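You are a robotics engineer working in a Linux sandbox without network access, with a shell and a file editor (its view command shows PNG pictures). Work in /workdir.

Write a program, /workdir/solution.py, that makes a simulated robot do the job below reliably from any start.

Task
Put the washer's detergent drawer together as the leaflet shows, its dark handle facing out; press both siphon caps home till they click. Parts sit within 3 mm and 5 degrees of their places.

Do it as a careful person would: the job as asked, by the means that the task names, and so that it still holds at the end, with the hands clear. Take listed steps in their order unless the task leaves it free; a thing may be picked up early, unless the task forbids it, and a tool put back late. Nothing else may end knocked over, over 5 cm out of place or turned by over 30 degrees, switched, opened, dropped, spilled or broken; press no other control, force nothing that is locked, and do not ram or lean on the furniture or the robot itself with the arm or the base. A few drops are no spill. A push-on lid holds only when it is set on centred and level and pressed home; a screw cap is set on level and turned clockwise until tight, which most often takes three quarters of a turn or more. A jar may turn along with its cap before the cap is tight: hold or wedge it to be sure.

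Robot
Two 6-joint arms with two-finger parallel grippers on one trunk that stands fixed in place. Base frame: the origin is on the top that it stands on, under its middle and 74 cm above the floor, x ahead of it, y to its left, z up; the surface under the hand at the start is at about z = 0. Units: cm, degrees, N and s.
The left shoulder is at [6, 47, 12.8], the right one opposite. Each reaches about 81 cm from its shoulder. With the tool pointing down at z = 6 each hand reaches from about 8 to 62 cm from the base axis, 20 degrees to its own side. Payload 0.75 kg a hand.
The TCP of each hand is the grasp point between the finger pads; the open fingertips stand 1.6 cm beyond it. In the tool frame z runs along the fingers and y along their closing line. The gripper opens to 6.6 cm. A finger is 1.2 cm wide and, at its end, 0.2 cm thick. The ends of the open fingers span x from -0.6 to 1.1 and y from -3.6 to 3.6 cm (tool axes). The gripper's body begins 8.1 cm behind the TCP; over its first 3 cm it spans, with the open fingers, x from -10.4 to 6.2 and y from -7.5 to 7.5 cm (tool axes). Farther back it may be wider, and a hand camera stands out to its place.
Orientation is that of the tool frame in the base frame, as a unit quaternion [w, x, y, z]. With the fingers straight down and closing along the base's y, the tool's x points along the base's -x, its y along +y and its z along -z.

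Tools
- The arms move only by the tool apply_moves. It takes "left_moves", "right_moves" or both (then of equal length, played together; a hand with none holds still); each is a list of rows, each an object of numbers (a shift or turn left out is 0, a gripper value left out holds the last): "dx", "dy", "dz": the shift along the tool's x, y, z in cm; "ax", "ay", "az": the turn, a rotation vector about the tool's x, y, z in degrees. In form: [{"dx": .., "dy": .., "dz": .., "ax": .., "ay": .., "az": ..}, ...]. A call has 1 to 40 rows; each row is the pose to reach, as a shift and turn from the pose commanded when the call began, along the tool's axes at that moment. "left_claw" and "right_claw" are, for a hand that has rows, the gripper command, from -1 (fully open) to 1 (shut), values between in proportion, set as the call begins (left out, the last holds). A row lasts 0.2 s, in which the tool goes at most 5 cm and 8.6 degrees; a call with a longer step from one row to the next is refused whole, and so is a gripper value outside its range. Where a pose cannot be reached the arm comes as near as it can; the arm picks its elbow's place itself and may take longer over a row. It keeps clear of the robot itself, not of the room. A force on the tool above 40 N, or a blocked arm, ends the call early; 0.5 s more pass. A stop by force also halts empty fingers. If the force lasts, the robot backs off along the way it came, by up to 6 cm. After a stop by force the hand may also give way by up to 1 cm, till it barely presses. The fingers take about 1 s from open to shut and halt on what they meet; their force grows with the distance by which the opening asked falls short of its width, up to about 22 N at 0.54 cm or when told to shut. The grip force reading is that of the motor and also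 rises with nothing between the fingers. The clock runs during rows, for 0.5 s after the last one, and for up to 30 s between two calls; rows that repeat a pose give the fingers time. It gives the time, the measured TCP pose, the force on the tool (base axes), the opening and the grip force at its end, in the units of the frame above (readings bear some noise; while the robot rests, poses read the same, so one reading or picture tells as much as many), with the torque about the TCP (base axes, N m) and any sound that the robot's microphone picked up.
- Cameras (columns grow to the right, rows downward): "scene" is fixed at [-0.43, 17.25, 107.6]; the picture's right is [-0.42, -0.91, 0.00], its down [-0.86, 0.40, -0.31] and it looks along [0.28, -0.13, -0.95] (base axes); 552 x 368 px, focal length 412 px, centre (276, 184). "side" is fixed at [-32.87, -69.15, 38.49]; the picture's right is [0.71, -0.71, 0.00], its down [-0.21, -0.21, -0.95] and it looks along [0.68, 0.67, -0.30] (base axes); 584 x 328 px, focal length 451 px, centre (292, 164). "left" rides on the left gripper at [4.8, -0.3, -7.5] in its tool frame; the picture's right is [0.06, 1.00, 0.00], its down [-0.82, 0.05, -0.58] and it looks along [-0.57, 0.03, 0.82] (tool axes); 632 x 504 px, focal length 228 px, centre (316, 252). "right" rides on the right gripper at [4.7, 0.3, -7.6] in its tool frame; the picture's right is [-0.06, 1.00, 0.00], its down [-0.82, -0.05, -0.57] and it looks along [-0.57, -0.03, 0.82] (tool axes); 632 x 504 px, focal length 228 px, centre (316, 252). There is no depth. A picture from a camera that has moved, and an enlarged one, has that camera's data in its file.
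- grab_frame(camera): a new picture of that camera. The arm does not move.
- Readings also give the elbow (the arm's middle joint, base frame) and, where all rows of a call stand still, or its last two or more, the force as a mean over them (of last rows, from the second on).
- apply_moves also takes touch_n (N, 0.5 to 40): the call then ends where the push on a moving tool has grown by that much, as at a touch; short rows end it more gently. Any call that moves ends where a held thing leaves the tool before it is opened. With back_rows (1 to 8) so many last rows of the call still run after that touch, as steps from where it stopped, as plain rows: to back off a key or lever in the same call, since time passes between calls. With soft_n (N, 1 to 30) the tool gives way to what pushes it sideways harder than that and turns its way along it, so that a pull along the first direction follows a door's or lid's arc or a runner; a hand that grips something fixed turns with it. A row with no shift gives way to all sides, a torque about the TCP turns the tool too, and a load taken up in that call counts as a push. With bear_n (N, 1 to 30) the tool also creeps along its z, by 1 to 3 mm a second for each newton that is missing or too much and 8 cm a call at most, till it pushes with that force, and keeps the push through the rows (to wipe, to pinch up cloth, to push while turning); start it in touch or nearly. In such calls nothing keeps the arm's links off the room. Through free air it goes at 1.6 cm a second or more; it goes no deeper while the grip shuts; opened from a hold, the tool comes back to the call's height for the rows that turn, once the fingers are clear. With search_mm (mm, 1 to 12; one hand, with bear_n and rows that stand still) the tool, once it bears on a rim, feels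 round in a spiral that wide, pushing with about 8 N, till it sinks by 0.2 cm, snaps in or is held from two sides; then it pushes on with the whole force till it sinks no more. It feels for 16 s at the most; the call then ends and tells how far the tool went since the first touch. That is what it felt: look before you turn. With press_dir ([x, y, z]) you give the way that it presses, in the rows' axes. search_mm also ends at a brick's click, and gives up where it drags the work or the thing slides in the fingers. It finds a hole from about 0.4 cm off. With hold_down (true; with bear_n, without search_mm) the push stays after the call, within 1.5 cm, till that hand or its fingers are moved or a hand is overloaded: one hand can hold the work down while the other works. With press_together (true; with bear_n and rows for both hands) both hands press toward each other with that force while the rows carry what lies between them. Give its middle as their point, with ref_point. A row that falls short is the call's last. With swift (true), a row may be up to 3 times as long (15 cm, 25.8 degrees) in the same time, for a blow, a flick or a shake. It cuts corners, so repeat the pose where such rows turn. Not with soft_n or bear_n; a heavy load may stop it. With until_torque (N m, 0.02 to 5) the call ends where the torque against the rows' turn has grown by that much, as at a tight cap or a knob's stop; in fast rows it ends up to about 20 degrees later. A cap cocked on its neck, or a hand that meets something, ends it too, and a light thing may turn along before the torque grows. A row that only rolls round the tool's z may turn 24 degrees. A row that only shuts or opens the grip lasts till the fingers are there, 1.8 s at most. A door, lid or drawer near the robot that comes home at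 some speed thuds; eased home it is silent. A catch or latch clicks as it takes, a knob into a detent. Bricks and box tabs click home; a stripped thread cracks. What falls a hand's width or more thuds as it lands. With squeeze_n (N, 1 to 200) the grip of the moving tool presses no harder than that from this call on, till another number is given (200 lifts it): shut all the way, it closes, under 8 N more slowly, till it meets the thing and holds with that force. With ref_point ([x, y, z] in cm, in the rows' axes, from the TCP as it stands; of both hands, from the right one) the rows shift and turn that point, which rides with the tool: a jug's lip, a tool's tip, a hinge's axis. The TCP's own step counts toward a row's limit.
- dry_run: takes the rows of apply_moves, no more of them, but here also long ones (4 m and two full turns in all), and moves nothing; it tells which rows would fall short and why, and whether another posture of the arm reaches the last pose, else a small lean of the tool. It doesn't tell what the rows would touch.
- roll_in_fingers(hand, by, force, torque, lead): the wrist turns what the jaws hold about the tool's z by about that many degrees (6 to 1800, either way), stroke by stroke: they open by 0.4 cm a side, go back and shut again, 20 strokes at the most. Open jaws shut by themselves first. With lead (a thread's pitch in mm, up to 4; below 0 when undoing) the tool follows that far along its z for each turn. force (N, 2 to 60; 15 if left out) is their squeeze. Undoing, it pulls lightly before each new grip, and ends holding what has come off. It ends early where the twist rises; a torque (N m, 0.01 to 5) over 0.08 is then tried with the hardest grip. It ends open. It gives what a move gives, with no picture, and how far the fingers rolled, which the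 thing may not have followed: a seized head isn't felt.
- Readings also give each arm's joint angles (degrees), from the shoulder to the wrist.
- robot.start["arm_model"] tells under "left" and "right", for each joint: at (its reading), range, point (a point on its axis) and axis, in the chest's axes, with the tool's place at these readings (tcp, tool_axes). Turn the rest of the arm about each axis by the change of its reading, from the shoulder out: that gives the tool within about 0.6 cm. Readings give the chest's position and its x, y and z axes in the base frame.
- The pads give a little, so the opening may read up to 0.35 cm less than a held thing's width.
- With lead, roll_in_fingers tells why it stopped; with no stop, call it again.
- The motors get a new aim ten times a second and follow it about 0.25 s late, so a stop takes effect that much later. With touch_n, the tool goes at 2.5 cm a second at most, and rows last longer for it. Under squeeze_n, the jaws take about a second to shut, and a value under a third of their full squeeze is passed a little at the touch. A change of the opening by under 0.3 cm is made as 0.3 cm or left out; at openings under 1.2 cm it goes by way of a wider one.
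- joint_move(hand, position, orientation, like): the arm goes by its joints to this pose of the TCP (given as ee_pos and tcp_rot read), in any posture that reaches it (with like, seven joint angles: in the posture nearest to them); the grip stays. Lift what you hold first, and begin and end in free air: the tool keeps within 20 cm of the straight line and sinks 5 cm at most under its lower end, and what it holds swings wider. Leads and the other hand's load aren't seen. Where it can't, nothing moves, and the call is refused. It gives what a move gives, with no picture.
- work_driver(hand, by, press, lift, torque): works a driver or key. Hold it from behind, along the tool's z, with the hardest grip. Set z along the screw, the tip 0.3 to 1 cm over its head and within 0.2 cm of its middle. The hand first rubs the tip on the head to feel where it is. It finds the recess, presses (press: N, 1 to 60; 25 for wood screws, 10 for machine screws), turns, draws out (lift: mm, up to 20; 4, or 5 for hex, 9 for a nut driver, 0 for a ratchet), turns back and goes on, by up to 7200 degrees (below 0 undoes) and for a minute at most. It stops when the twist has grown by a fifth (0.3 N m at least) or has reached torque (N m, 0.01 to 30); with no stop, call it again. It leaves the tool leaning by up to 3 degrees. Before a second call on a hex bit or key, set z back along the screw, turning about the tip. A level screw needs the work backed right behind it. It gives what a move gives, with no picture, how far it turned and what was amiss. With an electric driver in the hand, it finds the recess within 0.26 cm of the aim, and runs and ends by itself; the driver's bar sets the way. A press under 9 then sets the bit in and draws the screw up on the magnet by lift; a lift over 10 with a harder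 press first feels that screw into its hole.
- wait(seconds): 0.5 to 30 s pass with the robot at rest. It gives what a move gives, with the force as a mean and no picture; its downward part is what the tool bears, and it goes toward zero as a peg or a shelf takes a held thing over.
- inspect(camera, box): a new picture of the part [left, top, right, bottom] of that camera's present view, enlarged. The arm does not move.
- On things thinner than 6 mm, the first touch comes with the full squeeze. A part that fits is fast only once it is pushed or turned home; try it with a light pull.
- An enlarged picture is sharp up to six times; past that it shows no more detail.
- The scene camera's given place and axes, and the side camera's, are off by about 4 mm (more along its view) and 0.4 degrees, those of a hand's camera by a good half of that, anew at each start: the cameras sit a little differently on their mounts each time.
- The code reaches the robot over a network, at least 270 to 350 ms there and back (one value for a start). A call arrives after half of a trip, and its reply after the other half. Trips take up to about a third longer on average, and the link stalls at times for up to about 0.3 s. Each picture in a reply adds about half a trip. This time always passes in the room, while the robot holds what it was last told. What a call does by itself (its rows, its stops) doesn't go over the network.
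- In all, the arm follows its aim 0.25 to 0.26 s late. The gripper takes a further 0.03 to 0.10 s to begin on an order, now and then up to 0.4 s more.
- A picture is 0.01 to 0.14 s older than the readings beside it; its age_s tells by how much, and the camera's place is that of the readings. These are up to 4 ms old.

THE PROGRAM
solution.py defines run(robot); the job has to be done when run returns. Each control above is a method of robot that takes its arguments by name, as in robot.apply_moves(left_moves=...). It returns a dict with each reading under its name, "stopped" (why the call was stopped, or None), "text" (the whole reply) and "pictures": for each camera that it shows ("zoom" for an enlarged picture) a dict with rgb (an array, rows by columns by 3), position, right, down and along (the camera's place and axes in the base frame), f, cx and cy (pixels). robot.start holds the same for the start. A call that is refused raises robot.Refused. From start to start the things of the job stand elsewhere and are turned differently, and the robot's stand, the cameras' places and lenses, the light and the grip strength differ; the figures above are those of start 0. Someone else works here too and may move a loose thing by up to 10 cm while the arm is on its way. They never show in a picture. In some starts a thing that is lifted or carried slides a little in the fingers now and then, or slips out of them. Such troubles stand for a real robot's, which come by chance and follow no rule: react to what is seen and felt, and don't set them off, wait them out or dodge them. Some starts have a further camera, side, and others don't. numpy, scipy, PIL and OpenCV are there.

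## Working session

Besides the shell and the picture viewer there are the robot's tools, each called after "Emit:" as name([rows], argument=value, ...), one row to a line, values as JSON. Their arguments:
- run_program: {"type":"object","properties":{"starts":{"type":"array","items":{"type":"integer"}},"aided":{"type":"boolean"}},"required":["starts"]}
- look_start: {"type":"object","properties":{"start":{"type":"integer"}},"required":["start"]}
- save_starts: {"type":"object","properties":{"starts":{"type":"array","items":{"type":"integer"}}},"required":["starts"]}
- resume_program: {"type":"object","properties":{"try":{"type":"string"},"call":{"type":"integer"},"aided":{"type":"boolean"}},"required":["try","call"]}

Start 0 reads:
time_s: 0.0
left_ee_pos: [39.72, 47.08, 29.14]
left_tcp_rot: [-0.005, -0.001, 1.0, 0.0]
left_ft_force: [1.5, 0.3, 0.1]
left_wrist_torque: [0.0, 0.02, -0.01]
left_opening: 6.59
left_finger_force: 0.2
left_joint angles: [-0.2, -2.7, 0.0, 81.0, 0.0, 102.3, -0.1]
left_elbow: [10.5, 47.01, 43.12]
right_ee_pos: [27.78, -41.78, 29.64]
right_tcp_rot: [-0.003, 0.0, 1.0, -0.001]
right_ft_force: [-0.4, -0.4, 0.6]
right_wrist_torque: [0.01, -0.01, 0.03]
right_opening: 6.59
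right_finger_force: 0.1
right_joint angles: [13.6, -23.8, 0.0, 100.4, -0.1, 103.8, 13.5]
right_elbow: [-0.5, -48.6, 42.7]
chest position: [-0.02, 0.02, 12.79]
chest axes: [[1.0, -0.0002, 0.0], [0.0002, 1.0, 0.0], [0.0, 0.0, 1.0]]
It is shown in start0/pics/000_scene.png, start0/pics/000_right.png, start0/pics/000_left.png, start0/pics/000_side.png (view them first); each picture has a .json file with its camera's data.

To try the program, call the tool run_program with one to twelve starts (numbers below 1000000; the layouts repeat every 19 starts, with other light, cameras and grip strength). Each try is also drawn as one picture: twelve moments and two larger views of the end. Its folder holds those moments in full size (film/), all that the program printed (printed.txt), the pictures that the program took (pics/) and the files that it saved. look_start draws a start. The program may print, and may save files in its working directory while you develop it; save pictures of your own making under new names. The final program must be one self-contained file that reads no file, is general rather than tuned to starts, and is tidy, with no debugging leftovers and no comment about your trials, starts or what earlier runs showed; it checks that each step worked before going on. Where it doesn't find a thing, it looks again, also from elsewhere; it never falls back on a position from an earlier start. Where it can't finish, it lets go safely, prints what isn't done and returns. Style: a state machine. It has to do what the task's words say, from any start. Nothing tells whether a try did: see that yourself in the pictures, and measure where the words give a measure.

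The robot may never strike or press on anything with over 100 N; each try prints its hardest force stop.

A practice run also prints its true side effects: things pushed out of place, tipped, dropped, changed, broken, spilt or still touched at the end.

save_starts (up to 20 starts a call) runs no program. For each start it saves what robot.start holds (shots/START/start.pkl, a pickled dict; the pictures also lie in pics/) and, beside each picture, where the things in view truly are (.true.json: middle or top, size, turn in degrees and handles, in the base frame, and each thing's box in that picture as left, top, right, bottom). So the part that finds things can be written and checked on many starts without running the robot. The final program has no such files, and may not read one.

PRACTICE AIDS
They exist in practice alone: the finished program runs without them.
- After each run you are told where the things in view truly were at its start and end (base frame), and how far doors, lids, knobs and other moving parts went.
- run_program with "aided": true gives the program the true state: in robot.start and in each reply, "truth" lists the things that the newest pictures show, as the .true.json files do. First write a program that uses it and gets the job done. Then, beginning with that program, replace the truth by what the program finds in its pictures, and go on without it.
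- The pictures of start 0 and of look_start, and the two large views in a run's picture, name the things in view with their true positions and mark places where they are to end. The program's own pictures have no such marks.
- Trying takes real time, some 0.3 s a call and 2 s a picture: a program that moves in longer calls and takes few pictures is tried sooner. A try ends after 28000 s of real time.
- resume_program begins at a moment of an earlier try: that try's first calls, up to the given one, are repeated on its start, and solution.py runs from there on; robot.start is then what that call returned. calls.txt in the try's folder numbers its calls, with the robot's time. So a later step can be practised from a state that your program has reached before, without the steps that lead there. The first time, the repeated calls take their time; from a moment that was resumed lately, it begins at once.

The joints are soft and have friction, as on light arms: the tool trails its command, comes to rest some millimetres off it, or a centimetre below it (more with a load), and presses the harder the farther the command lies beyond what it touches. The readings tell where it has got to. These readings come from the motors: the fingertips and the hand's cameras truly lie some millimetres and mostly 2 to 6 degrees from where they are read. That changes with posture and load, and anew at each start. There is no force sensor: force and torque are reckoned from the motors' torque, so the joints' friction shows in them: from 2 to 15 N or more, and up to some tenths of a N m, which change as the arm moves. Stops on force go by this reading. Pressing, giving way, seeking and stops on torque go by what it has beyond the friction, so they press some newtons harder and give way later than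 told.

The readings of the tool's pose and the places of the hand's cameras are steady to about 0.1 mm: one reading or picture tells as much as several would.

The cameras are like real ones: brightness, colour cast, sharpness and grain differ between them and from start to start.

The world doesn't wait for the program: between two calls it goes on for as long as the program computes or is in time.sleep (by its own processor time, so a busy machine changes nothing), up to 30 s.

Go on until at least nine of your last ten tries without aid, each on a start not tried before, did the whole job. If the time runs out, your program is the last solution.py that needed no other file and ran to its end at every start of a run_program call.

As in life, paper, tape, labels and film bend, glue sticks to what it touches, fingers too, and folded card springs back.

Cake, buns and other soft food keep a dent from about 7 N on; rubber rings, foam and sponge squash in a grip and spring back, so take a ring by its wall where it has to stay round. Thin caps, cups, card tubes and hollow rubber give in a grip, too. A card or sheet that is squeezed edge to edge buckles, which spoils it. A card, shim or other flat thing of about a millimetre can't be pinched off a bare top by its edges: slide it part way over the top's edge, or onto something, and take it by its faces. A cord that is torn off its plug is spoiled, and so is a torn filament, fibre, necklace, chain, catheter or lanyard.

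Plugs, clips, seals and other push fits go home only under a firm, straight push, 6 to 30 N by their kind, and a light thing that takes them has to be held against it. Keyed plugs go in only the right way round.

```bash
cd /workdir; ls -laR . | head -50; cat start0/pics/*.json
```

```text
.:
total 16
drwxr-xr-x  4 agent agent 4096 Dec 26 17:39 .
drwxr-xr-x 22 root  root  4096 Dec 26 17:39 ..
drwxr-xr-x  2 agent agent 4096 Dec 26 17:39 pics
drwxr-xr-x  3 agent agent 4096 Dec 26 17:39 start0

./pics:
total 8
drwxr-xr-x 2 agent agent 4096 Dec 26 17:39 .
drwxr-xr-x 4 agent agent 4096 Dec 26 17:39 ..

./start0:
total 12
drwxr-xr-x 3 agent agent 4096 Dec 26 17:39 .
drwxr-xr-x 4 agent agent 4096 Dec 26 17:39 ..
drwxr-xr-x 2 agent agent 4096 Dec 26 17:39 pics

./start0/pics:
total 1328
drwxr-xr-x 2 agent agent   4096 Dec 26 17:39 .
drwxr-xr-x 3 agent agent   4096 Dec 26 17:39 ..
-rw-r--r-- 1 agent agent    192 Jan  1  1970 000_left.json
-rw-r--r-- 1 agent agent 347803 Jan  1  1970 000_left.png
-rw-r--r-- 1 agent agent    197 Jan  1  1970 000_right.json
-rw-r--r-- 1 agent agent 342946 Jan  1  1970 000_right.png
-rw-r--r-- 1 agent agent    195 Jan  1  1970 000_scene.json
-rw-r--r-- 1 agent agent 359150 Jan  1  1970 000_scene.png
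-rw-r--r-- 1 agent agent    196 Jan  1  1970 000_side.json
-rw-r--r-- 1 agent agent 279344 Jan  1  1970 000_side.png
{"position": [34.94, 46.92, 36.64], "right": [-0.0605, 0.9982, 0.0002], "down": [0.8215, 0.0497, 0.568], "along": [0.567, 0.0345, -0.823], "f": 227.5, "cx": 316.0, "cy": 252.0, "age_s": 0.137}{"position": [23.23, -41.57, 37.25], "right": [0.0593, 0.9982, -0.0025], "down": [0.8187, -0.0473, 0.5722], "along": [0.5711, -0.036, -0.8201], "f": 227.5, "cx": 316.0, "cy": 252.0, "age_s": 0.131}{"position": [-0.43, 17.25, 107.6], "right": [-0.4241, -0.9056, 0.0], "down": [-0.8622, 0.4038, -0.3058], "along": [0.2769, -0.1297, -0.9521], "f": 412.4, "cx": 276.0, "cy": 184.0, "age_s": 0.13}{"position": [-32.87, -69.15, 38.49], "right": [0.7065, -0.7077, 0.0], "down": [-0.2125, -0.2122, -0.9538], "along": [0.675, 0.6739, -0.3003], "f": 450.6, "cx": 292.0, "cy": 164.0, "age_s": 0.125}
```

View /workdir/start0/pics/000_scene.png

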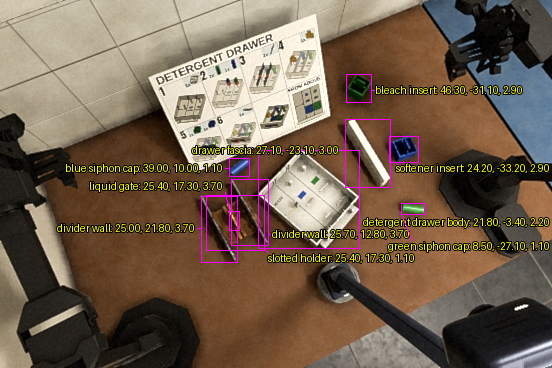

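View /workdir/start0/pics/000_right.png

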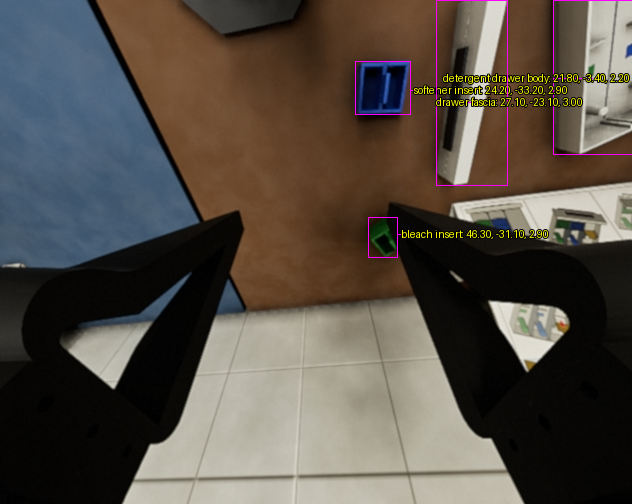

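View /workdir/start0/pics/000_left.png

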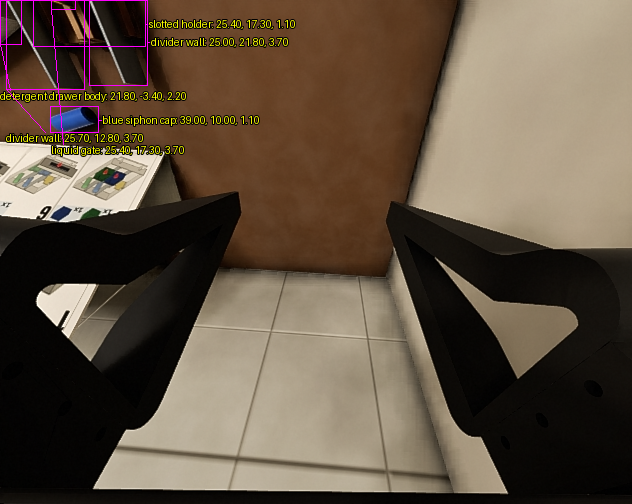

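View /workdir/start0/pics/000_side.png

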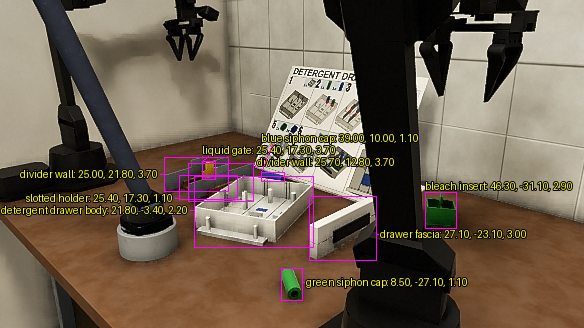

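Emit:
save_starts(starts=[0,1,2,3,4,5,6,7,8,9,10,11,12,13,14,15,16,17,18])

```text
shots/0: start.pkl, pics/000_scene.true.json, pics/000_right.true.json, pics/000_left.true.json, pics/000_side.true.json
shots/1: start.pkl, pics/000_scene.true.json, pics/000_right.true.json, pics/000_left.true.json, pics/000_side.true.json
shots/2: start.pkl, pics/000_scene.true.json, pics/000_right.true.json, pics/000_left.true.json, pics/000_side.true.json
shots/3: start.pkl, pics/000_scene.true.json, pics/000_right.true.json, pics/000_left.true.json, pics/000_side.true.json
shots/4: start.pkl, pics/000_scene.true.json, pics/000_right.true.json, pics/000_left.true.json, pics/000_side.true.json
shots/5: start.pkl, pics/000_scene.true.json, pics/000_right.true.json, pics/000_left.true.json, pics/000_side.true.json
shots/6: start.pkl, pics/000_scene.true.json, pics/000_right.true.json, pics/000_left.true.json, pics/000_side.true.json
shots/7: start.pkl, pics/000_scene.true.json, pics/000_right.true.json, pics/000_left.true.json, pics/000_side.true.json
shots/8: start.pkl, pics/000_scene.true.json, pics/000_right.true.json, pics/000_left.true.json, pics/000_side.true.json
shots/9: start.pkl, pics/000_scene.true.json, pics/000_right.true.json, pics/000_left.true.json, pics/000_side.true.json
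shots/10: start.pkl, pics/000_scene.true.json, pics/000_right.true.json, pics/000_left.true.json, pics/000_side.true.json
shots/11: start.pkl, pics/000_scene.true.json, pics/000_right.true.json, pics/000_left.true.json, pics/000_side.true.json
shots/12: start.pkl, pics/000_scene.true.json, pics/000_right.true.json, pics/000_left.true.json, pics/000_side.true.json
shots/13: start.pkl, pics/000_scene.true.json, pics/000_right.true.json, pics/000_left.true.json, pics/000_side.true.json
shots/14: start.pkl, pics/000_scene.true.json, pics/000_right.true.json, pics/000_left.true.json, pics/000_side.true.json
shots/15: start.pkl, pics/000_scene.true.json, pics/000_right.true.json, pics/000_left.true.json, pics/000_side.true.json
shots/16: start.pkl, pics/000_scene.true.json, pics/000_right.true.json, pics/000_left.true.json, pics/000_side.true.json
shots/17: start.pkl, pics/000_scene.true.json, pics/000_right.true.json, pics/000_left.true.json, pics/000_side.true.json
shots/18: start.pkl, pics/000_scene.true.json, pics/000_right.true.json, pics/000_left.true.json, pics/000_side.true.json
```

```bash
cd /workdir; ls -R shots | head -40; nproc; free -g; python3 -c "import cv2,scipy,numpy,sys;print(cv2.__version__,scipy.__version__,numpy.__version__,sys.version)"; pip list 2>/dev/null
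```

```text
shots:
0
1
10
11
12
13
14
15
16
17
18
2
3
4
5
6
7
8
9

shots/0:
pics
start.pkl

shots/0/pics:
000_left.json
000_left.png
000_left.true.json
000_right.json
000_right.png
000_right.true.json
000_scene.json
000_scene.png
000_scene.true.json
000_side.json
000_side.png
000_side.true.json

shots/1:
2
               total        used        free      shared  buff/cache   available
Mem:               3           0           3           0           0           3
Swap:              0           0           0
4.12.0 1.16.1 2.3.5 3.13.15 (main, Aug  5 2026, 12:25:43) [GCC 15.3.0]
```

```bash
cd /workdir; mkdir -p tmp; python3 -c "
from PIL import Image
import pickle
for k,rng in enumerate([range(0,9),range(9,19)]):
    W=Image.new('RGB',(552*3,368*4))
    for j,i in enumerate(rng):
        s=pickle.load(open(f'shots/{i}/start.pkl','rb'))
        im=Image.fromarray(s['pictures']['scene']['rgb'])
        print(i,im.size,list(s['pictures']),s['pictures']['scene']['position'],s['pictures']['scene']['f'],s['left_ee_pos'],s['right_ee_pos'],s['chest position'])
        W.paste(im,(j%3*552,j//3*368))
    W.save(f'tmp/all{k}.png')
"
```

```text
0 (552, 368) ['scene', 'right', 'left', 'side'] [ -0.43  17.25 107.6 ] 412.4 [39.72, 47.08, 29.14] [27.78, -41.78, 29.64] [-0.02, 0.02, 12.79]
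1 (552, 368) ['scene', 'right', 'left', 'side'] [-14.49  -7.6  111.42] 388.7 [39.57, 46.96, 20.44] [33.66, -44.92, 34.72] [0.01, 0.01, 12.8]
2 (552, 368) ['scene', 'right', 'left', 'side'] [-2.3120e+01  7.0000e-02  1.4004e+02] 505.5 [28.98, 1.51, 21.38] [33.67, -24.86, 28.02] [-0.01, 0.02, 12.8]
3 (552, 368) ['scene', 'right', 'left', 'side'] [ -1.73  -3.37 101.8 ] 433.9 [28.93, 1.85, 21.48] [35.8, -29.22, 27.53] [-0.0, 0.0, 12.79]
4 (552, 368) ['scene', 'right', 'left', 'side'] [  7.58   1.82 107.22] 435.9 [28.98, 0.36, 21.42] [38.66, -39.05, 26.53] [-0.01, -0.02, 12.8]
5 (552, 368) ['scene', 'right', 'left', 'side'] [ 14.88  14.56 100.28] 493.8 [34.37, 8.71, 21.51] [36.78, -20.04, 21.66] [0.0, 0.01, 12.81]
6 (552, 368) ['scene', 'right', 'left', 'side'] [ -8.39 -21.27 125.76] 505.5 [32.85, 13.31, 25.67] [27.19, -10.0, 26.77] [0.01, 0.02, 12.81]
7 (552, 368) ['scene', 'right', 'left', 'side'] [  6.4   -4.59 117.25] 255.2 [39.7, 46.95, 28.33] [32.59, -33.84, 28.77] [-0.01, 0.01, 12.8]
8 (552, 368) ['scene', 'right', 'left', 'side'] [ -7.03  45.   133.39] 505.5 [31.92, 15.43, 27.05] [32.57, -13.88, 21.61] [-0.0, -0.0, 12.8]
9 (552, 368) ['scene', 'right', 'left', 'side'] [ -8.2  -13.96  98.67] 383.0 [29.02, 0.54, 21.44] [35.63, -26.8, 25.82] [-0.01, -0.0, 12.8]
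10 (552, 368) ['scene', 'right', 'left', 'side'] [  4.7    2.46 101.67] 372.4 [35.08, 5.1, 21.53] [37.23, -28.98, 23.74] [0.0, 0.02, 12.81]
11 (552, 368) ['scene', 'right', 'left', 'side'] [ -8.68  -8.25 101.21] 415.1 [33.53, 11.51, 26.39] [36.92, -19.63, 21.59] [-0.0, -0.0, 12.8]
12 (552, 368) ['scene', 'right', 'left', 'side'] [  9.98   9.15 103.71] 467.0 [34.98, 6.08, 23.89] [35.56, -22.06, 21.72] [0.02, -0.02, 12.82]
13 (552, 368) ['scene', 'right', 'left', 'side'] [ 40.49  -2.12 108.45] 368.3 [28.98, -0.12, 21.33] [36.16, -37.22, 24.16] [0.0, -0.01, 12.8]
14 (552, 368) ['scene', 'right', 'left', 'side'] [ 30.56 -27.85  98.48] 384.7 [33.15, 12.48, 26.8] [36.92, -19.61, 21.64] [0.0, 0.0, 12.81]
15 (552, 368) ['scene', 'right', 'left', 'side'] [ 10.44 -15.62 102.81] 344.2 [35.32, 3.24, 21.38] [33.31, -29.54, 30.4] [-0.01, 0.01, 12.8]
16 (552, 368) ['scene', 'right', 'left', 'side'] [  6.22 -27.09 103.08] 443.5 [34.91, 6.18, 21.4] [39.77, -39.95, 28.3] [0.01, 0.02, 12.81]
17 (552, 368) ['scene', 'right', 'left', 'side'] [ 27.31  10.55 106.43] 375.7 [34.91, 5.92, 21.5] [28.43, -21.2, 28.43] [0.01, 0.01, 12.81]
18 (552, 368) ['scene', 'right', 'left', 'side'] [  6.71 -10.68 107.06] 466.2 [28.99, -0.73, 21.51] [35.24, -37.51, 30.93] [0.0, 0.01, 12.81]
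```

View /workdir/tmp/all0.png

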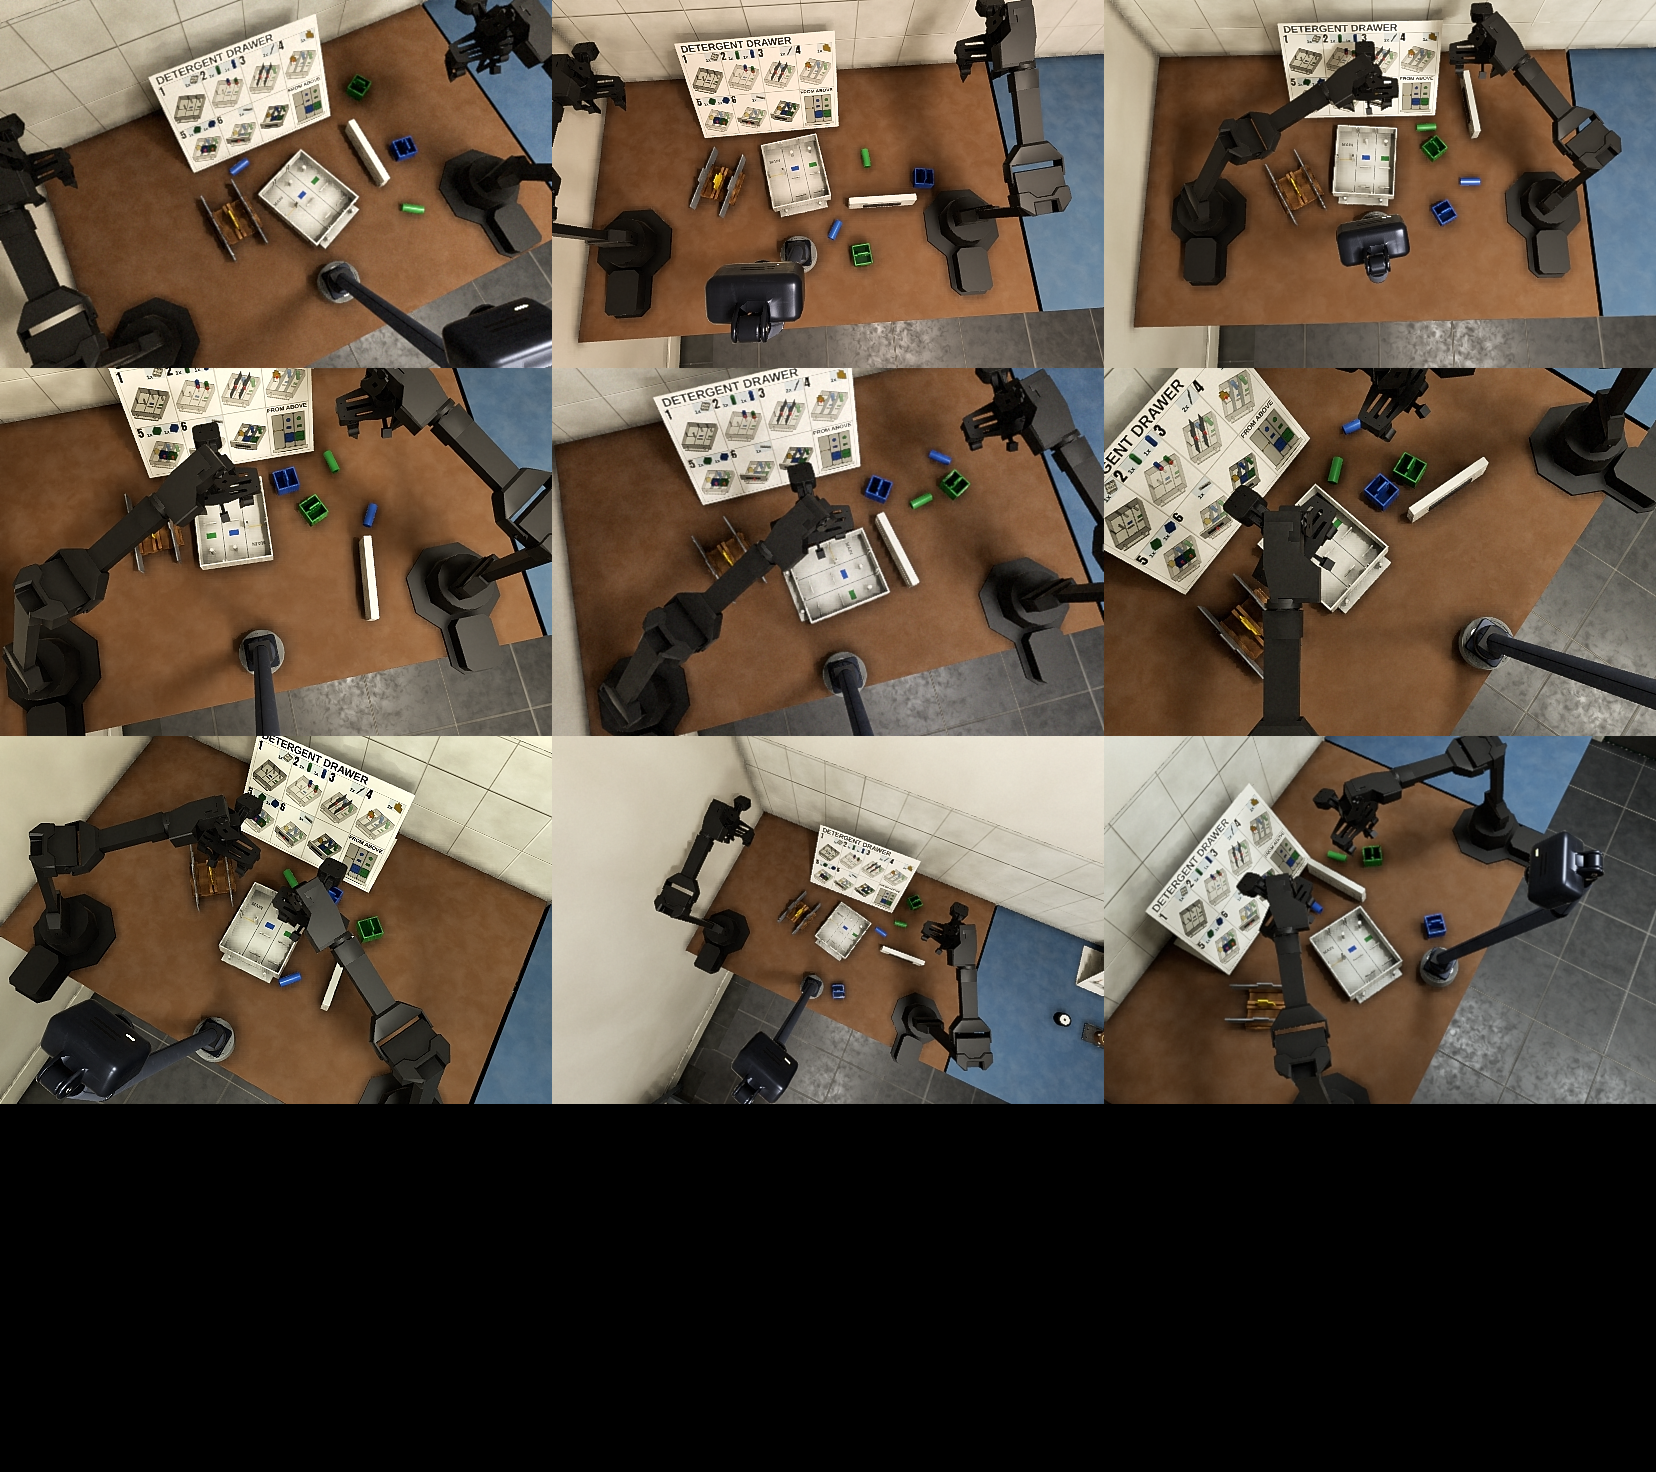

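View /workdir/tmp/all1.png

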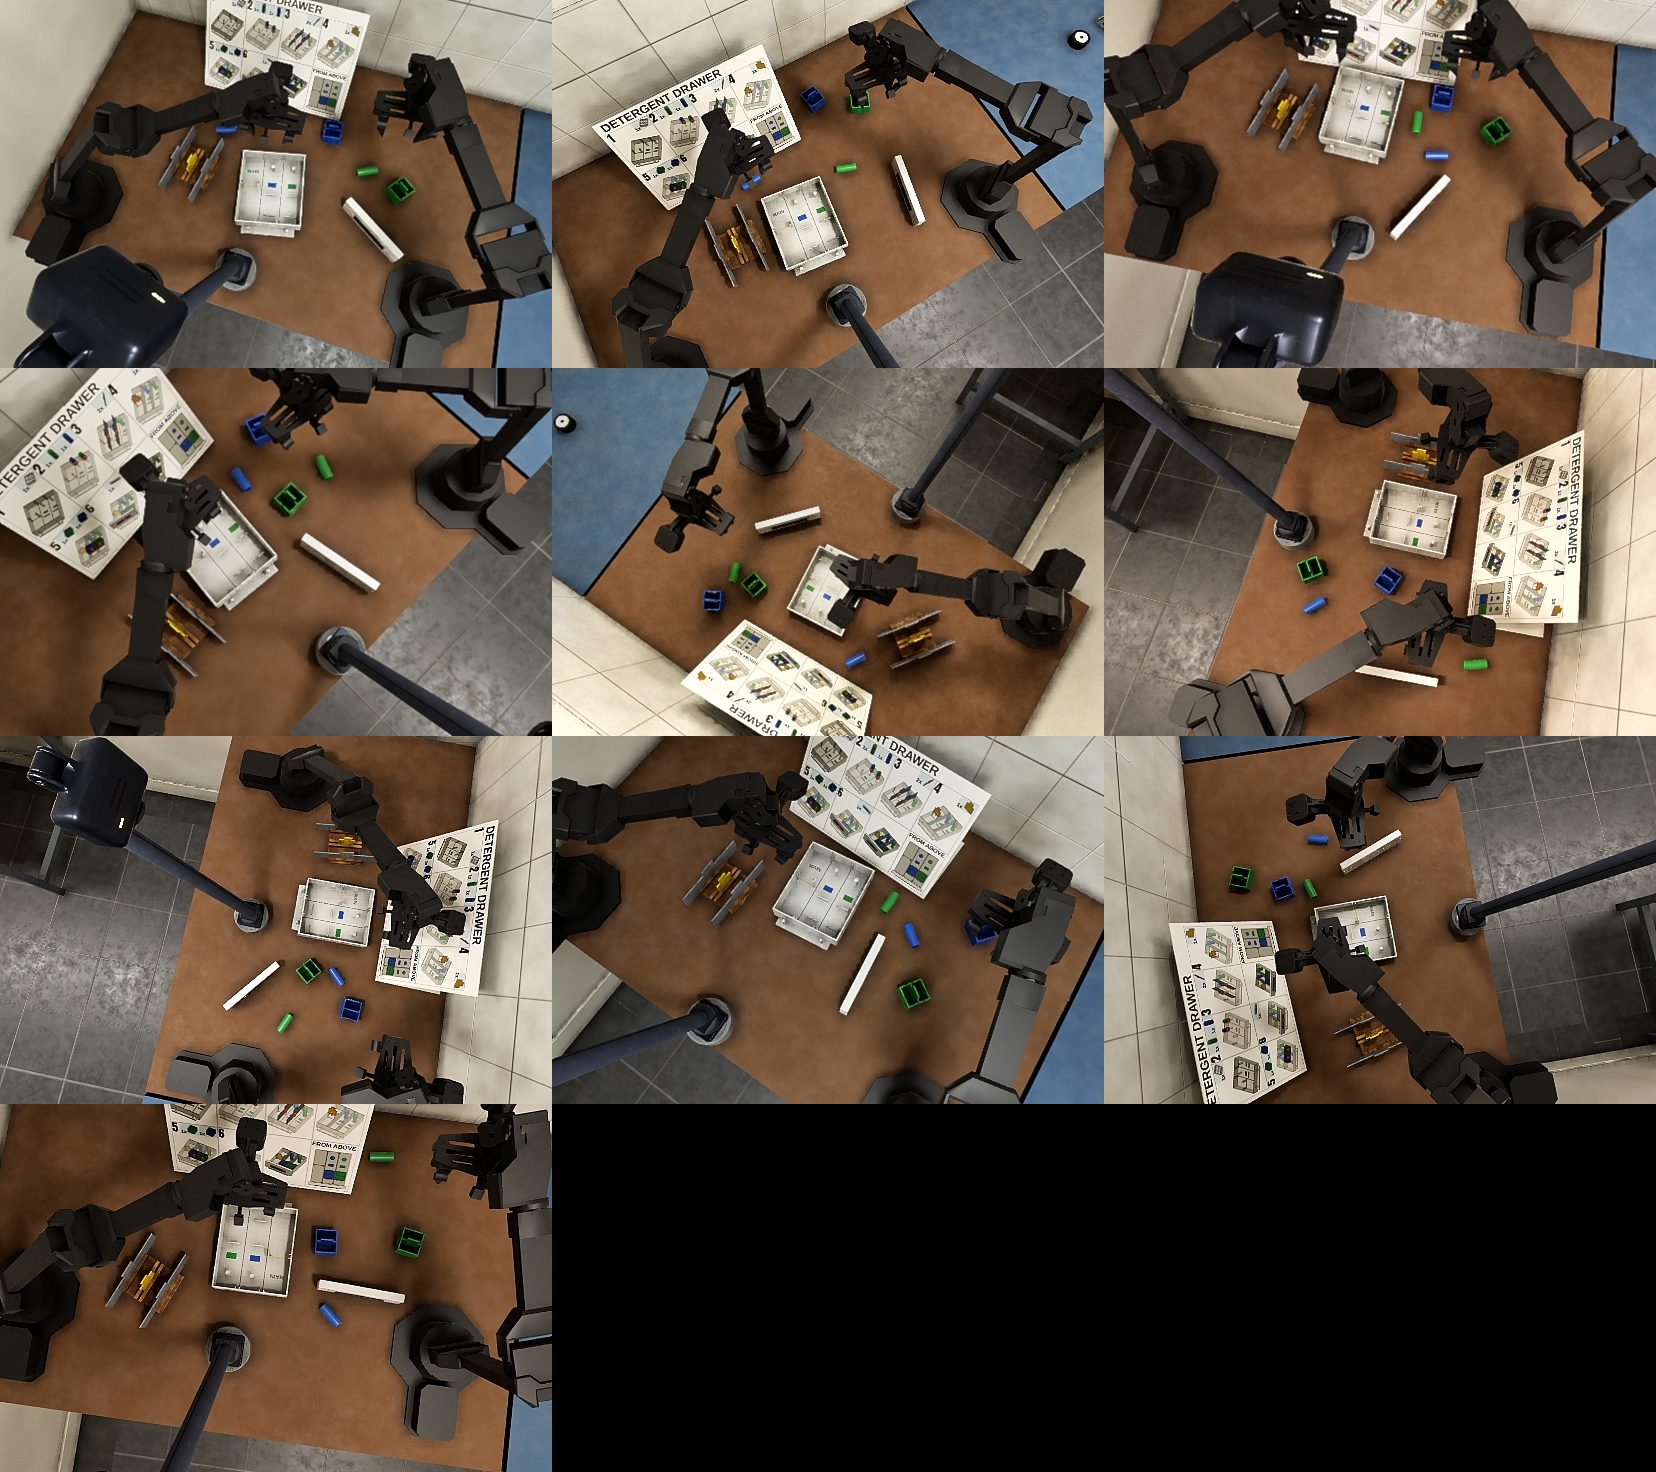

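```bash
cd /workdir; python3 -c "
import json,glob
for i in range(19):
    T={}
    for f in sorted(glob.glob(f'shots/{i}/pics/*.true.json')):
        for t in json.load(open(f))['things']:
            T[(t['name'],tuple(t['centre']))]=t
    print('---',i)
    for k in sorted(T):
        t=T[k]; print('  ',t['name'][:14].ljust(14),t['centre'],t['size'],t['yaw'],t['tilt'])
"
```

```text
--- 0
   bleach insert  [46.3, -31.1, 2.9] [4.9, 5.4, 5.8] -148.0 0
   blue siphon ca [39.0, 10.0, 1.1] [2.1, 2.1, 5.6] -75.0 90
   detergent draw [21.8, -3.4, 2.2] [17.0, 22.1, 4.4] -67.0 0
   divider wall   [25.0, 21.8, 3.7] [0.3, 19.2, 5.8] -85.0 0
   divider wall   [25.7, 12.8, 3.7] [0.3, 19.2, 5.8] -85.0 0
   drawer fascia  [27.1, -23.1, 3.0] [19.0, 2.2, 6.0] 1.0 0
   green siphon c [8.5, -27.1, 1.1] [2.1, 2.1, 5.6] 56.0 90
   liquid gate    [25.4, 17.3, 3.7] [0.3, 4.8, 5.8] -85.0 0
   slotted holder [25.4, 17.3, 1.1] [12.0, 10.0, 2.2] -85.0 0
   softener inser [24.2, -33.2, 2.9] [4.9, 5.4, 5.8] -7.0 0
--- 1
   bleach insert  [-1.2, -17.5, 2.9] [4.9, 5.4, 5.8] 96.0 0
   blue siphon ca [6.6, -10.5, 1.1] [2.1, 2.1, 5.6] -29.0 90
   detergent draw [23.5, -0.2, 2.2] [17.0, 22.1, 4.4] -81.0 0
   divider wall   [21.2, 18.5, 3.7] [0.3, 19.2, 5.8] -110.0 0
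   divider wall   [24.3, 27.0, 3.7] [0.3, 19.2, 5.8] -110.0 0
   drawer fascia  [13.5, -24.5, 3.0] [19.0, 2.2, 6.0] -90.0 0
   green siphon c [28.0, -21.5, 1.1] [2.1, 2.1, 5.6] -174.0 90
   leaflet        [48.6, 7.3, 13.3] [42.0, 19.3, 26.5] -88.0 0
   liquid gate    [22.7, 22.8, 3.7] [0.3, 4.8, 5.8] -110.0 0
   slotted holder [22.7, 22.8, 1.1] [12.0, 10.0, 2.2] -110.0 0
   softener inser [20.2, -37.7, 2.9] [4.9, 5.4, 5.8] -6.0 0
--- 2
   bleach insert  [23.5, -17.1, 2.9] [4.9, 5.4, 5.8] 38.0 0
   blue siphon ca [13.8, -27.0, 1.1] [2.1, 2.1, 5.6] -91.0 90
   detergent draw [18.8, 2.9, 2.2] [17.0, 22.1, 4.4] -94.0 0
   divider wall   [10.6, 26.3, 3.7] [0.3, 19.2, 5.8] -63.0 0
   divider wall   [14.7, 18.3, 3.7] [0.3, 19.2, 5.8] -63.0 0
   drawer fascia  [36.6, -27.9, 3.0] [19.0, 2.2, 6.0] -174.0 0
   green siphon c [30.5, -15.2, 1.1] [2.1, 2.1, 5.6] 92.0 90
   leaflet        [44.1, 3.0, 13.3] [42.0, 19.3, 26.5] -90.0 0
   liquid gate    [12.6, 22.3, 3.7] [0.3, 4.8, 5.8] -63.0 0
   slotted holder [12.6, 22.3, 1.1] [12.0, 10.0, 2.2] -63.0 0
   softener inser [4.6, -18.9, 2.9] [4.9, 5.4, 5.8] -61.0 0
--- 3
   bleach insert  [30.6, -18.6, 2.9] [4.9, 5.4, 5.8] -66.0 0
   blue siphon ca [26.8, -32.1, 1.1] [2.1, 2.1, 5.6] 149.0 90
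   detergent draw [32.4, 1.2, 2.2] [17.0, 22.1, 4.4] 87.0 0
   divider wall   [33.2, 24.5, 3.7] [0.3, 19.2, 5.8] -87.0 0
   divider wall   [33.6, 15.5, 3.7] [0.3, 19.2, 5.8] -87.0 0
   drawer fascia  [11.5, -27.6, 3.0] [19.0, 2.2, 6.0] -9.0 0
   green siphon c [42.6, -26.1, 1.1] [2.1, 2.1, 5.6] 12.0 90
   leaflet        [56.8, -1.6, 13.3] [42.0, 19.3, 26.5] -91.0 0
   liquid gate    [33.4, 20.0, 3.7] [0.3, 4.8, 5.8] -87.0 0
   slotted holder [33.4, 20.0, 1.1] [12.0, 10.0, 2.2] -87.0 0
   softener inser [39.4, -13.7, 2.9] [4.9, 5.4, 5.8] -175.0 0
--- 4
   bleach insert  [38.4, -38.9, 2.9] [4.9, 5.4, 5.8] 119.0 0
   blue siphon ca [46.8, -38.0, 1.1] [2.1, 2.1, 5.6] -129.0 90
   detergent draw [22.7, -3.0, 2.2] [17.0, 22.1, 4.4] -172.0 0
   divider wall   [31.5, 24.8, 3.7] [0.3, 19.2, 5.8] -70.0 0
   divider wall   [34.5, 16.3, 3.7] [0.3, 19.2, 5.8] -70.0 0
   drawer fascia  [25.3, -19.8, 3.0] [19.0, 2.2, 6.0] 11.0 0
   green siphon c [36.6, -29.7, 1.1] [2.1, 2.1, 5.6] 104.0 90
   leaflet        [59.2, 3.9, 13.3] [42.0, 19.3, 26.5] -89.0 0
   liquid gate    [33.0, 20.5, 3.7] [0.3, 4.8, 5.8] -70.0 0
   slotted holder [33.0, 20.5, 1.1] [12.0, 10.0, 2.2] -70.0 0
   softener inser [41.9, -19.8, 2.9] [4.9, 5.4, 5.8] -36.0 0
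--- 5
   bleach insert  [32.7, -20.8, 2.9] [4.9, 5.4, 5.8] 95.0 0
   blue siphon ca [48.5, -22.8, 1.1] [2.1, 2.1, 5.6] 62.0 90
   detergent draw [36.2, 3.2, 2.2] [17.0, 22.1, 4.4] -96.0 0
   divider wall   [38.6, 19.7, 3.7] [0.3, 19.2, 5.8] -100.0 0
   divider wall   [40.1, 28.6, 3.7] [0.3, 19.2, 5.8] -100.0 0
   drawer fascia  [23.5, -21.4, 3.0] [19.0, 2.2, 6.0] -109.0 0
   green siphon c [45.7, -11.8, 1.1] [2.1, 2.1, 5.6] 114.0 90
   leaflet        [64.4, 6.3, 13.3] [42.0, 19.3, 26.5] -90.0 0
   liquid gate    [39.3, 24.1, 3.7] [0.3, 4.8, 5.8] -100.0 0
   slotted holder [39.3, 24.1, 1.1] [12.0, 10.0, 2.2] -100.0 0
   softener inser [34.7, -13.4, 2.9] [4.9, 5.4, 5.8] -97.0 0
--- 6
   bleach insert  [43.8, -20.6, 2.9] [4.9, 5.4, 5.8] 45.0 0
   blue siphon ca [22.2, -8.7, 1.0] [2.1, 2.1, 5.6] -131.0 90
   detergent draw [29.7, 2.8, 2.2] [17.0, 22.1, 4.4] -88.0 0
   divider wall   [34.3, 27.2, 3.7] [0.3, 19.2, 5.8] -52.0 0
   divider wall   [39.9, 20.1, 3.7] [0.3, 19.2, 5.8] -52.0 0
   drawer fascia  [29.1, -18.6, 3.0] [19.0, 2.2, 6.0] 7.0 0
   green siphon c [47.1, 4.4, 1.1] [2.1, 2.1, 5.6] -124.0 90
   leaflet        [63.7, 5.2, 13.3] [42.0, 19.3, 26.5] -90.0 0
   liquid gate    [37.1, 23.6, 3.7] [0.3, 4.8, 5.8] -52.0 0
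   slotted holder [37.1, 23.6, 1.1] [12.0, 10.0, 2.2] -52.0 0
   softener inser [47.0, -7.4, 2.9] [4.9, 5.4, 5.8] 86.0 0
--- 7
   bleach insert  [54.5, -28.1, 2.9] [4.9, 5.4, 5.8] 136.0 0
   blue siphon ca [35.2, -18.9, 1.1] [2.1, 2.1, 5.6] -103.0 90
   detergent draw [27.5, -2.3, 2.2] [17.0, 22.1, 4.4] -103.0 0
   divider wall   [26.3, 14.9, 3.7] [0.3, 19.2, 5.8] -107.0 0
   divider wall   [29.0, 23.5, 3.7] [0.3, 19.2, 5.8] -107.0 0
   drawer fascia  [28.1, -31.1, 3.0] [19.0, 2.2, 6.0] -87.0 0
   green siphon c [42.4, -25.8, 1.1] [2.1, 2.1, 5.6] -82.0 90
   liquid gate    [27.6, 19.2, 3.7] [0.3, 4.8, 5.8] -107.0 0
   slotted holder [27.6, 19.2, 1.1] [12.0, 10.0, 2.2] -107.0 0
   softener inser [2.8, -11.3, 2.9] [4.9, 5.4, 5.8] -64.0 0
--- 8
   bleach insert  [32.8, -21.8, 2.9] [4.9, 5.4, 5.8] -55.0 0
   blue siphon ca [40.1, 0.2, 1.1] [2.1, 2.1, 5.6] -11.0 90
   detergent draw [21.0, 7.5, 2.2] [17.0, 22.1, 4.4] -116.0 0
   divider wall   [33.3, 35.2, 3.7] [0.3, 19.2, 5.8] -62.0 0
   divider wall   [37.5, 27.3, 3.7] [0.3, 19.2, 5.8] -62.0 0
   drawer fascia  [37.8, -9.4, 3.0] [19.0, 2.2, 6.0] -3.0 0
   green siphon c [42.4, -17.1, 1.1] [2.1, 2.1, 5.6] -170.0 90
   leaflet        [59.1, 8.0, 13.3] [42.0, 19.3, 26.5] -90.0 0
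   liquid gate    [35.4, 31.3, 3.7] [0.3, 4.8, 5.8] -62.0 0
   slotted holder [35.4, 31.3, 1.1] [12.0, 10.0, 2.2] -62.0 0
   softener inser [6.4, -10.5, 2.9] [4.9, 5.4, 5.8] 40.0 0
--- 9
   bleach insert  [33.0, -34.9, 2.9] [4.9, 5.4, 5.8] 53.0 0
   blue siphon ca [36.8, 16.3, 1.1] [2.1, 2.1, 5.6] -70.0 90
   detergent draw [21.8, -2.0, 2.2] [17.0, 22.1, 4.4] -77.0 0
   divider wall   [22.8, 16.6, 3.7] [0.3, 19.2, 5.8] -97.0 0
   divider wall   [24.0, 25.5, 3.7] [0.3, 19.2, 5.8] -97.0 0
   drawer fascia  [19.8, -29.8, 3.0] [19.0, 2.2, 6.0] -124.0 0
   green siphon c [36.2, -25.2, 1.1] [2.1, 2.1, 5.6] 118.0 90
   leaflet        [59.2, 7.0, 13.3] [42.0, 19.3, 26.5] -90.0 0
   liquid gate    [23.4, 21.1, 3.7] [0.3, 4.8, 5.8] -97.0 0
   slotted holder [23.4, 21.1, 1.1] [12.0, 10.0, 2.2] -97.0 0
   softener inser [44.6, -13.2, 2.9] [4.9, 5.4, 5.8] -84.0 0
--- 10
   bleach insert  [46.8, -32.7, 2.9] [4.9, 5.4, 5.8] 155.0 0
   blue siphon ca [41.4, 6.1, 1.1] [2.1, 2.1, 5.6] 97.0 90
   detergent draw [22.6, -0.9, 2.2] [17.0, 22.1, 4.4] -98.0 0
   divider wall   [27.0, 12.6, 3.7] [0.3, 19.2, 5.8] -92.0 0
   divider wall   [27.4, 21.6, 3.7] [0.3, 19.2, 5.8] -92.0 0
   drawer fascia  [17.1, -29.5, 3.0] [19.0, 2.2, 6.0] 166.0 0
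   green siphon c [31.5, -19.0, 1.1] [2.1, 2.1, 5.6] 68.0 90
   leaflet        [55.5, 8.7, 13.3] [42.0, 19.3, 26.5] -90.0 0
   liquid gate    [27.2, 17.1, 3.7] [0.3, 4.8, 5.8] -92.0 0
   slotted holder [27.2, 17.1, 1.1] [12.0, 10.0, 2.2] -92.0 0
   softener inser [54.8, -21.3, 2.9] [4.9, 5.4, 5.8] -82.0 0
--- 11
   bleach insert  [33.0, -30.3, 2.9] [4.9, 5.4, 5.8] -136.0 0
   blue siphon ca [24.4, -16.3, 1.1] [2.1, 2.1, 5.6] 100.0 90
   detergent draw [31.1, 4.1, 2.2] [17.0, 22.1, 4.4] -94.0 0
   divider wall   [27.3, 19.4, 3.7] [0.3, 19.2, 5.8] -106.0 0
   divider wall   [29.8, 28.1, 3.7] [0.3, 19.2, 5.8] -106.0 0
   drawer fascia  [10.0, -14.5, 3.0] [19.0, 2.2, 6.0] -33.0 0
   green siphon c [32.1, -10.2, 1.1] [2.1, 2.1, 5.6] -177.0 90
   leaflet        [54.1, 3.0, 13.3] [42.0, 19.3, 26.5] -90.0 0
   liquid gate    [28.5, 23.7, 3.7] [0.3, 4.8, 5.8] -106.0 0
   slotted holder [28.5, 23.7, 1.1] [12.0, 10.0, 2.2] -106.0 0
   softener inser [39.4, -15.5, 2.9] [4.9, 5.4, 5.8] 89.0 0
--- 12
   bleach insert  [31.1, -16.2, 2.9] [4.9, 5.4, 5.8] -180.0 0
   blue siphon ca [42.6, -11.9, 1.1] [2.1, 2.1, 5.6] -10.0 90
   detergent draw [33.3, 3.0, 2.2] [17.0, 22.1, 4.4] -95.0 0
   divider wall   [27.2, 25.7, 3.7] [0.3, 19.2, 5.8] -86.0 0
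   divider wall   [27.9, 16.7, 3.7] [0.3, 19.2, 5.8] -86.0 0
   drawer fascia  [13.2, -13.3, 3.0] [19.0, 2.2, 6.0] 10.0 0
   green siphon c [31.2, -27.6, 1.1] [2.1, 2.1, 5.6] 158.0 90
   leaflet        [61.4, 7.9, 13.3] [42.0, 19.3, 26.5] -83.0 0
   liquid gate    [27.5, 21.2, 3.7] [0.3, 4.8, 5.8] -86.0 0
   slotted holder [27.5, 21.2, 1.1] [12.0, 10.0, 2.2] -86.0 0
   softener inser [48.1, -23.3, 2.9] [4.9, 5.4, 5.8] -109.0 0
--- 13
   bleach insert  [44.7, -24.6, 2.9] [4.9, 5.4, 5.8] 167.0 0
   blue siphon ca [46.4, 11.3, 1.1] [2.1, 2.1, 5.6] -29.0 90
   detergent draw [32.9, -5.6, 2.2] [17.0, 22.1, 4.4] -83.0 0
   divider wall   [29.6, 18.2, 3.7] [0.3, 19.2, 5.8] -125.0 0
   divider wall   [34.7, 25.6, 3.7] [0.3, 19.2, 5.8] -125.0 0
   drawer fascia  [23.7, -27.0, 3.0] [19.0, 2.2, 6.0] 139.0 0
   green siphon c [44.9, -31.8, 1.1] [2.1, 2.1, 5.6] 21.0 90
   leaflet        [62.8, 0.1, 13.3] [42.0, 19.3, 26.5] -86.0 0
   liquid gate    [32.1, 21.9, 3.7] [0.3, 4.8, 5.8] -125.0 0
   slotted holder [32.1, 21.9, 1.1] [12.0, 10.0, 2.2] -125.0 0
   softener inser [54.8, -31.8, 2.9] [4.9, 5.4, 5.8] -58.0 0
--- 14
   bleach insert  [7.4, -9.2, 2.9] [4.9, 5.4, 5.8] -54.0 0
   blue siphon ca [10.9, -17.6, 1.1] [2.1, 2.1, 5.6] 46.0 90
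   detergent draw [28.9, 11.0, 2.2] [17.0, 22.1, 4.4] -89.0 0
   divider wall   [27.7, 25.1, 3.7] [0.3, 19.2, 5.8] -90.0 0
   divider wall   [27.7, 34.1, 3.7] [0.3, 19.2, 5.8] -90.0 0
   drawer fascia  [34.8, -29.1, 3.0] [19.0, 2.2, 6.0] 4.0 0
   green siphon c [52.9, -21.8, 1.1] [2.1, 2.1, 5.6] -163.0 90
   leaflet        [57.5, 9.2, 13.3] [42.0, 19.3, 26.5] -86.0 0
   liquid gate    [27.7, 29.6, 3.7] [0.3, 4.8, 5.8] -90.0 0
   slotted holder [27.7, 29.6, 1.1] [12.0, 10.0, 2.2] -90.0 0
   softener inser [27.4, -7.0, 2.9] [4.9, 5.4, 5.8] 158.0 0
--- 15
   bleach insert  [19.4, -12.5, 2.9] [4.9, 5.4, 5.8] 141.0 0
   blue siphon ca [27.8, -12.3, 1.1] [2.1, 2.1, 5.6] 136.0 90
   detergent draw [23.3, 6.0, 2.2] [17.0, 22.1, 4.4] -89.0 0
   divider wall   [23.1, 32.5, 3.7] [0.3, 19.2, 5.8] -84.0 0
   divider wall   [24.1, 23.6, 3.7] [0.3, 19.2, 5.8] -84.0 0
   drawer fascia  [4.5, -19.8, 3.0] [19.0, 2.2, 6.0] 51.0 0
   green siphon c [15.6, -28.3, 1.1] [2.1, 2.1, 5.6] -114.0 90
   leaflet        [49.2, 9.6, 13.3] [42.0, 19.3, 26.5] -91.0 0
   liquid gate    [23.6, 28.0, 3.7] [0.3, 4.8, 5.8] -84.0 0
   slotted holder [23.6, 28.0, 1.1] [12.0, 10.0, 2.2] -84.0 0
   softener inser [33.2, -20.8, 2.9] [4.9, 5.4, 5.8] -4.0 0
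--- 16
   bleach insert  [30.2, -34.2, 2.9] [4.9, 5.4, 5.8] -124.0 0
   blue siphon ca [42.2, -26.9, 1.1] [2.1, 2.1, 5.6] 52.0 90
   detergent draw [38.4, -4.0, 2.2] [17.0, 22.1, 4.4] -84.0 0
   divider wall   [27.8, 13.1, 3.7] [0.3, 19.2, 5.8] -92.0 0
   divider wall   [28.0, 22.1, 3.7] [0.3, 19.2, 5.8] -92.0 0
   drawer fascia  [27.4, -22.1, 3.0] [19.0, 2.2, 6.0] -174.0 0
   green siphon c [46.4, -18.2, 1.1] [2.1, 2.1, 5.6] 178.0 90
   leaflet        [62.8, -4.2, 13.3] [42.0, 19.3, 26.5] -93.0 0
   liquid gate    [27.9, 17.6, 3.7] [0.3, 4.8, 5.8] -92.0 0
   slotted holder [27.9, 17.6, 1.1] [12.0, 10.0, 2.2] -92.0 0
   softener inser [51.8, -39.8, 2.9] [4.9, 5.4, 5.8] 141.0 0
--- 17
   bleach insert  [61.2, -21.1, 2.9] [4.9, 5.4, 5.8] 160.0 0
   blue siphon ca [38.4, -29.5, 1.1] [2.1, 2.1, 5.6] -15.0 90
   detergent draw [32.8, -0.6, 2.2] [17.0, 22.1, 4.4] 91.0 0
   divider wall   [29.8, 31.3, 3.7] [0.3, 19.2, 5.8] -76.0 0
   divider wall   [32.0, 22.6, 3.7] [0.3, 19.2, 5.8] -76.0 0
   drawer fascia  [24.0, -22.7, 3.0] [19.0, 2.2, 6.0] 22.0 0
   green siphon c [42.8, -15.3, 1.1] [2.1, 2.1, 5.6] -71.0 90
   leaflet        [62.2, 13.9, 13.3] [42.0, 19.3, 26.5] -84.0 0
   liquid gate    [30.9, 27.0, 3.7] [0.3, 4.8, 5.8] -76.0 0
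   slotted holder [30.9, 27.0, 1.1] [12.0, 10.0, 2.2] -76.0 0
   softener inser [50.0, -16.1, 2.9] [4.9, 5.4, 5.8] 13.0 0
--- 18
   bleach insert  [29.5, -37.5, 2.9] [4.9, 5.4, 5.8] 80.0 0
   blue siphon ca [10.6, -21.8, 1.1] [2.1, 2.1, 5.6] -132.0 90
   detergent draw [24.3, -2.8, 2.2] [17.0, 22.1, 4.4] 90.0 0
   divider wall   [10.9, 16.2, 3.7] [0.3, 19.2, 5.8] -113.0 0
   divider wall   [14.4, 24.4, 3.7] [0.3, 19.2, 5.8] -113.0 0
   drawer fascia  [16.5, -27.5, 3.0] [19.0, 2.2, 6.0] -92.0 0
   green siphon c [49.1, -28.9, 1.1] [2.1, 2.1, 5.6] 97.0 90
   leaflet        [49.1, -2.0, 13.3] [42.0, 19.3, 26.5] -90.0 0
   liquid gate    [12.6, 20.3, 3.7] [0.3, 4.8, 5.8] -113.0 0
   slotted holder [12.6, 20.3, 1.1] [12.0, 10.0, 2.2] -113.0 0
   softener inser [27.0, -18.5, 2.9] [4.9, 5.4, 5.8] -86.0 0
```

```bash
cd /workdir; cat > solution.py <<'E'
def run(robot):
    boxes=[[120,25,210,85],[195,25,290,88],[120,80,210,140],[195,80,290,143],[195,125,295,220],[130,140,205,220],[290,140,390,215],[270,210,330,270]]
    for b in boxes:
        r=robot.inspect(camera='scene',box=b)
        print(r['text'], {k:{a:(v.shape if a=='rgb' else v) for a,v in p.items()} for k,p in r['pictures'].items()})
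E
```

```text
(no output)
```

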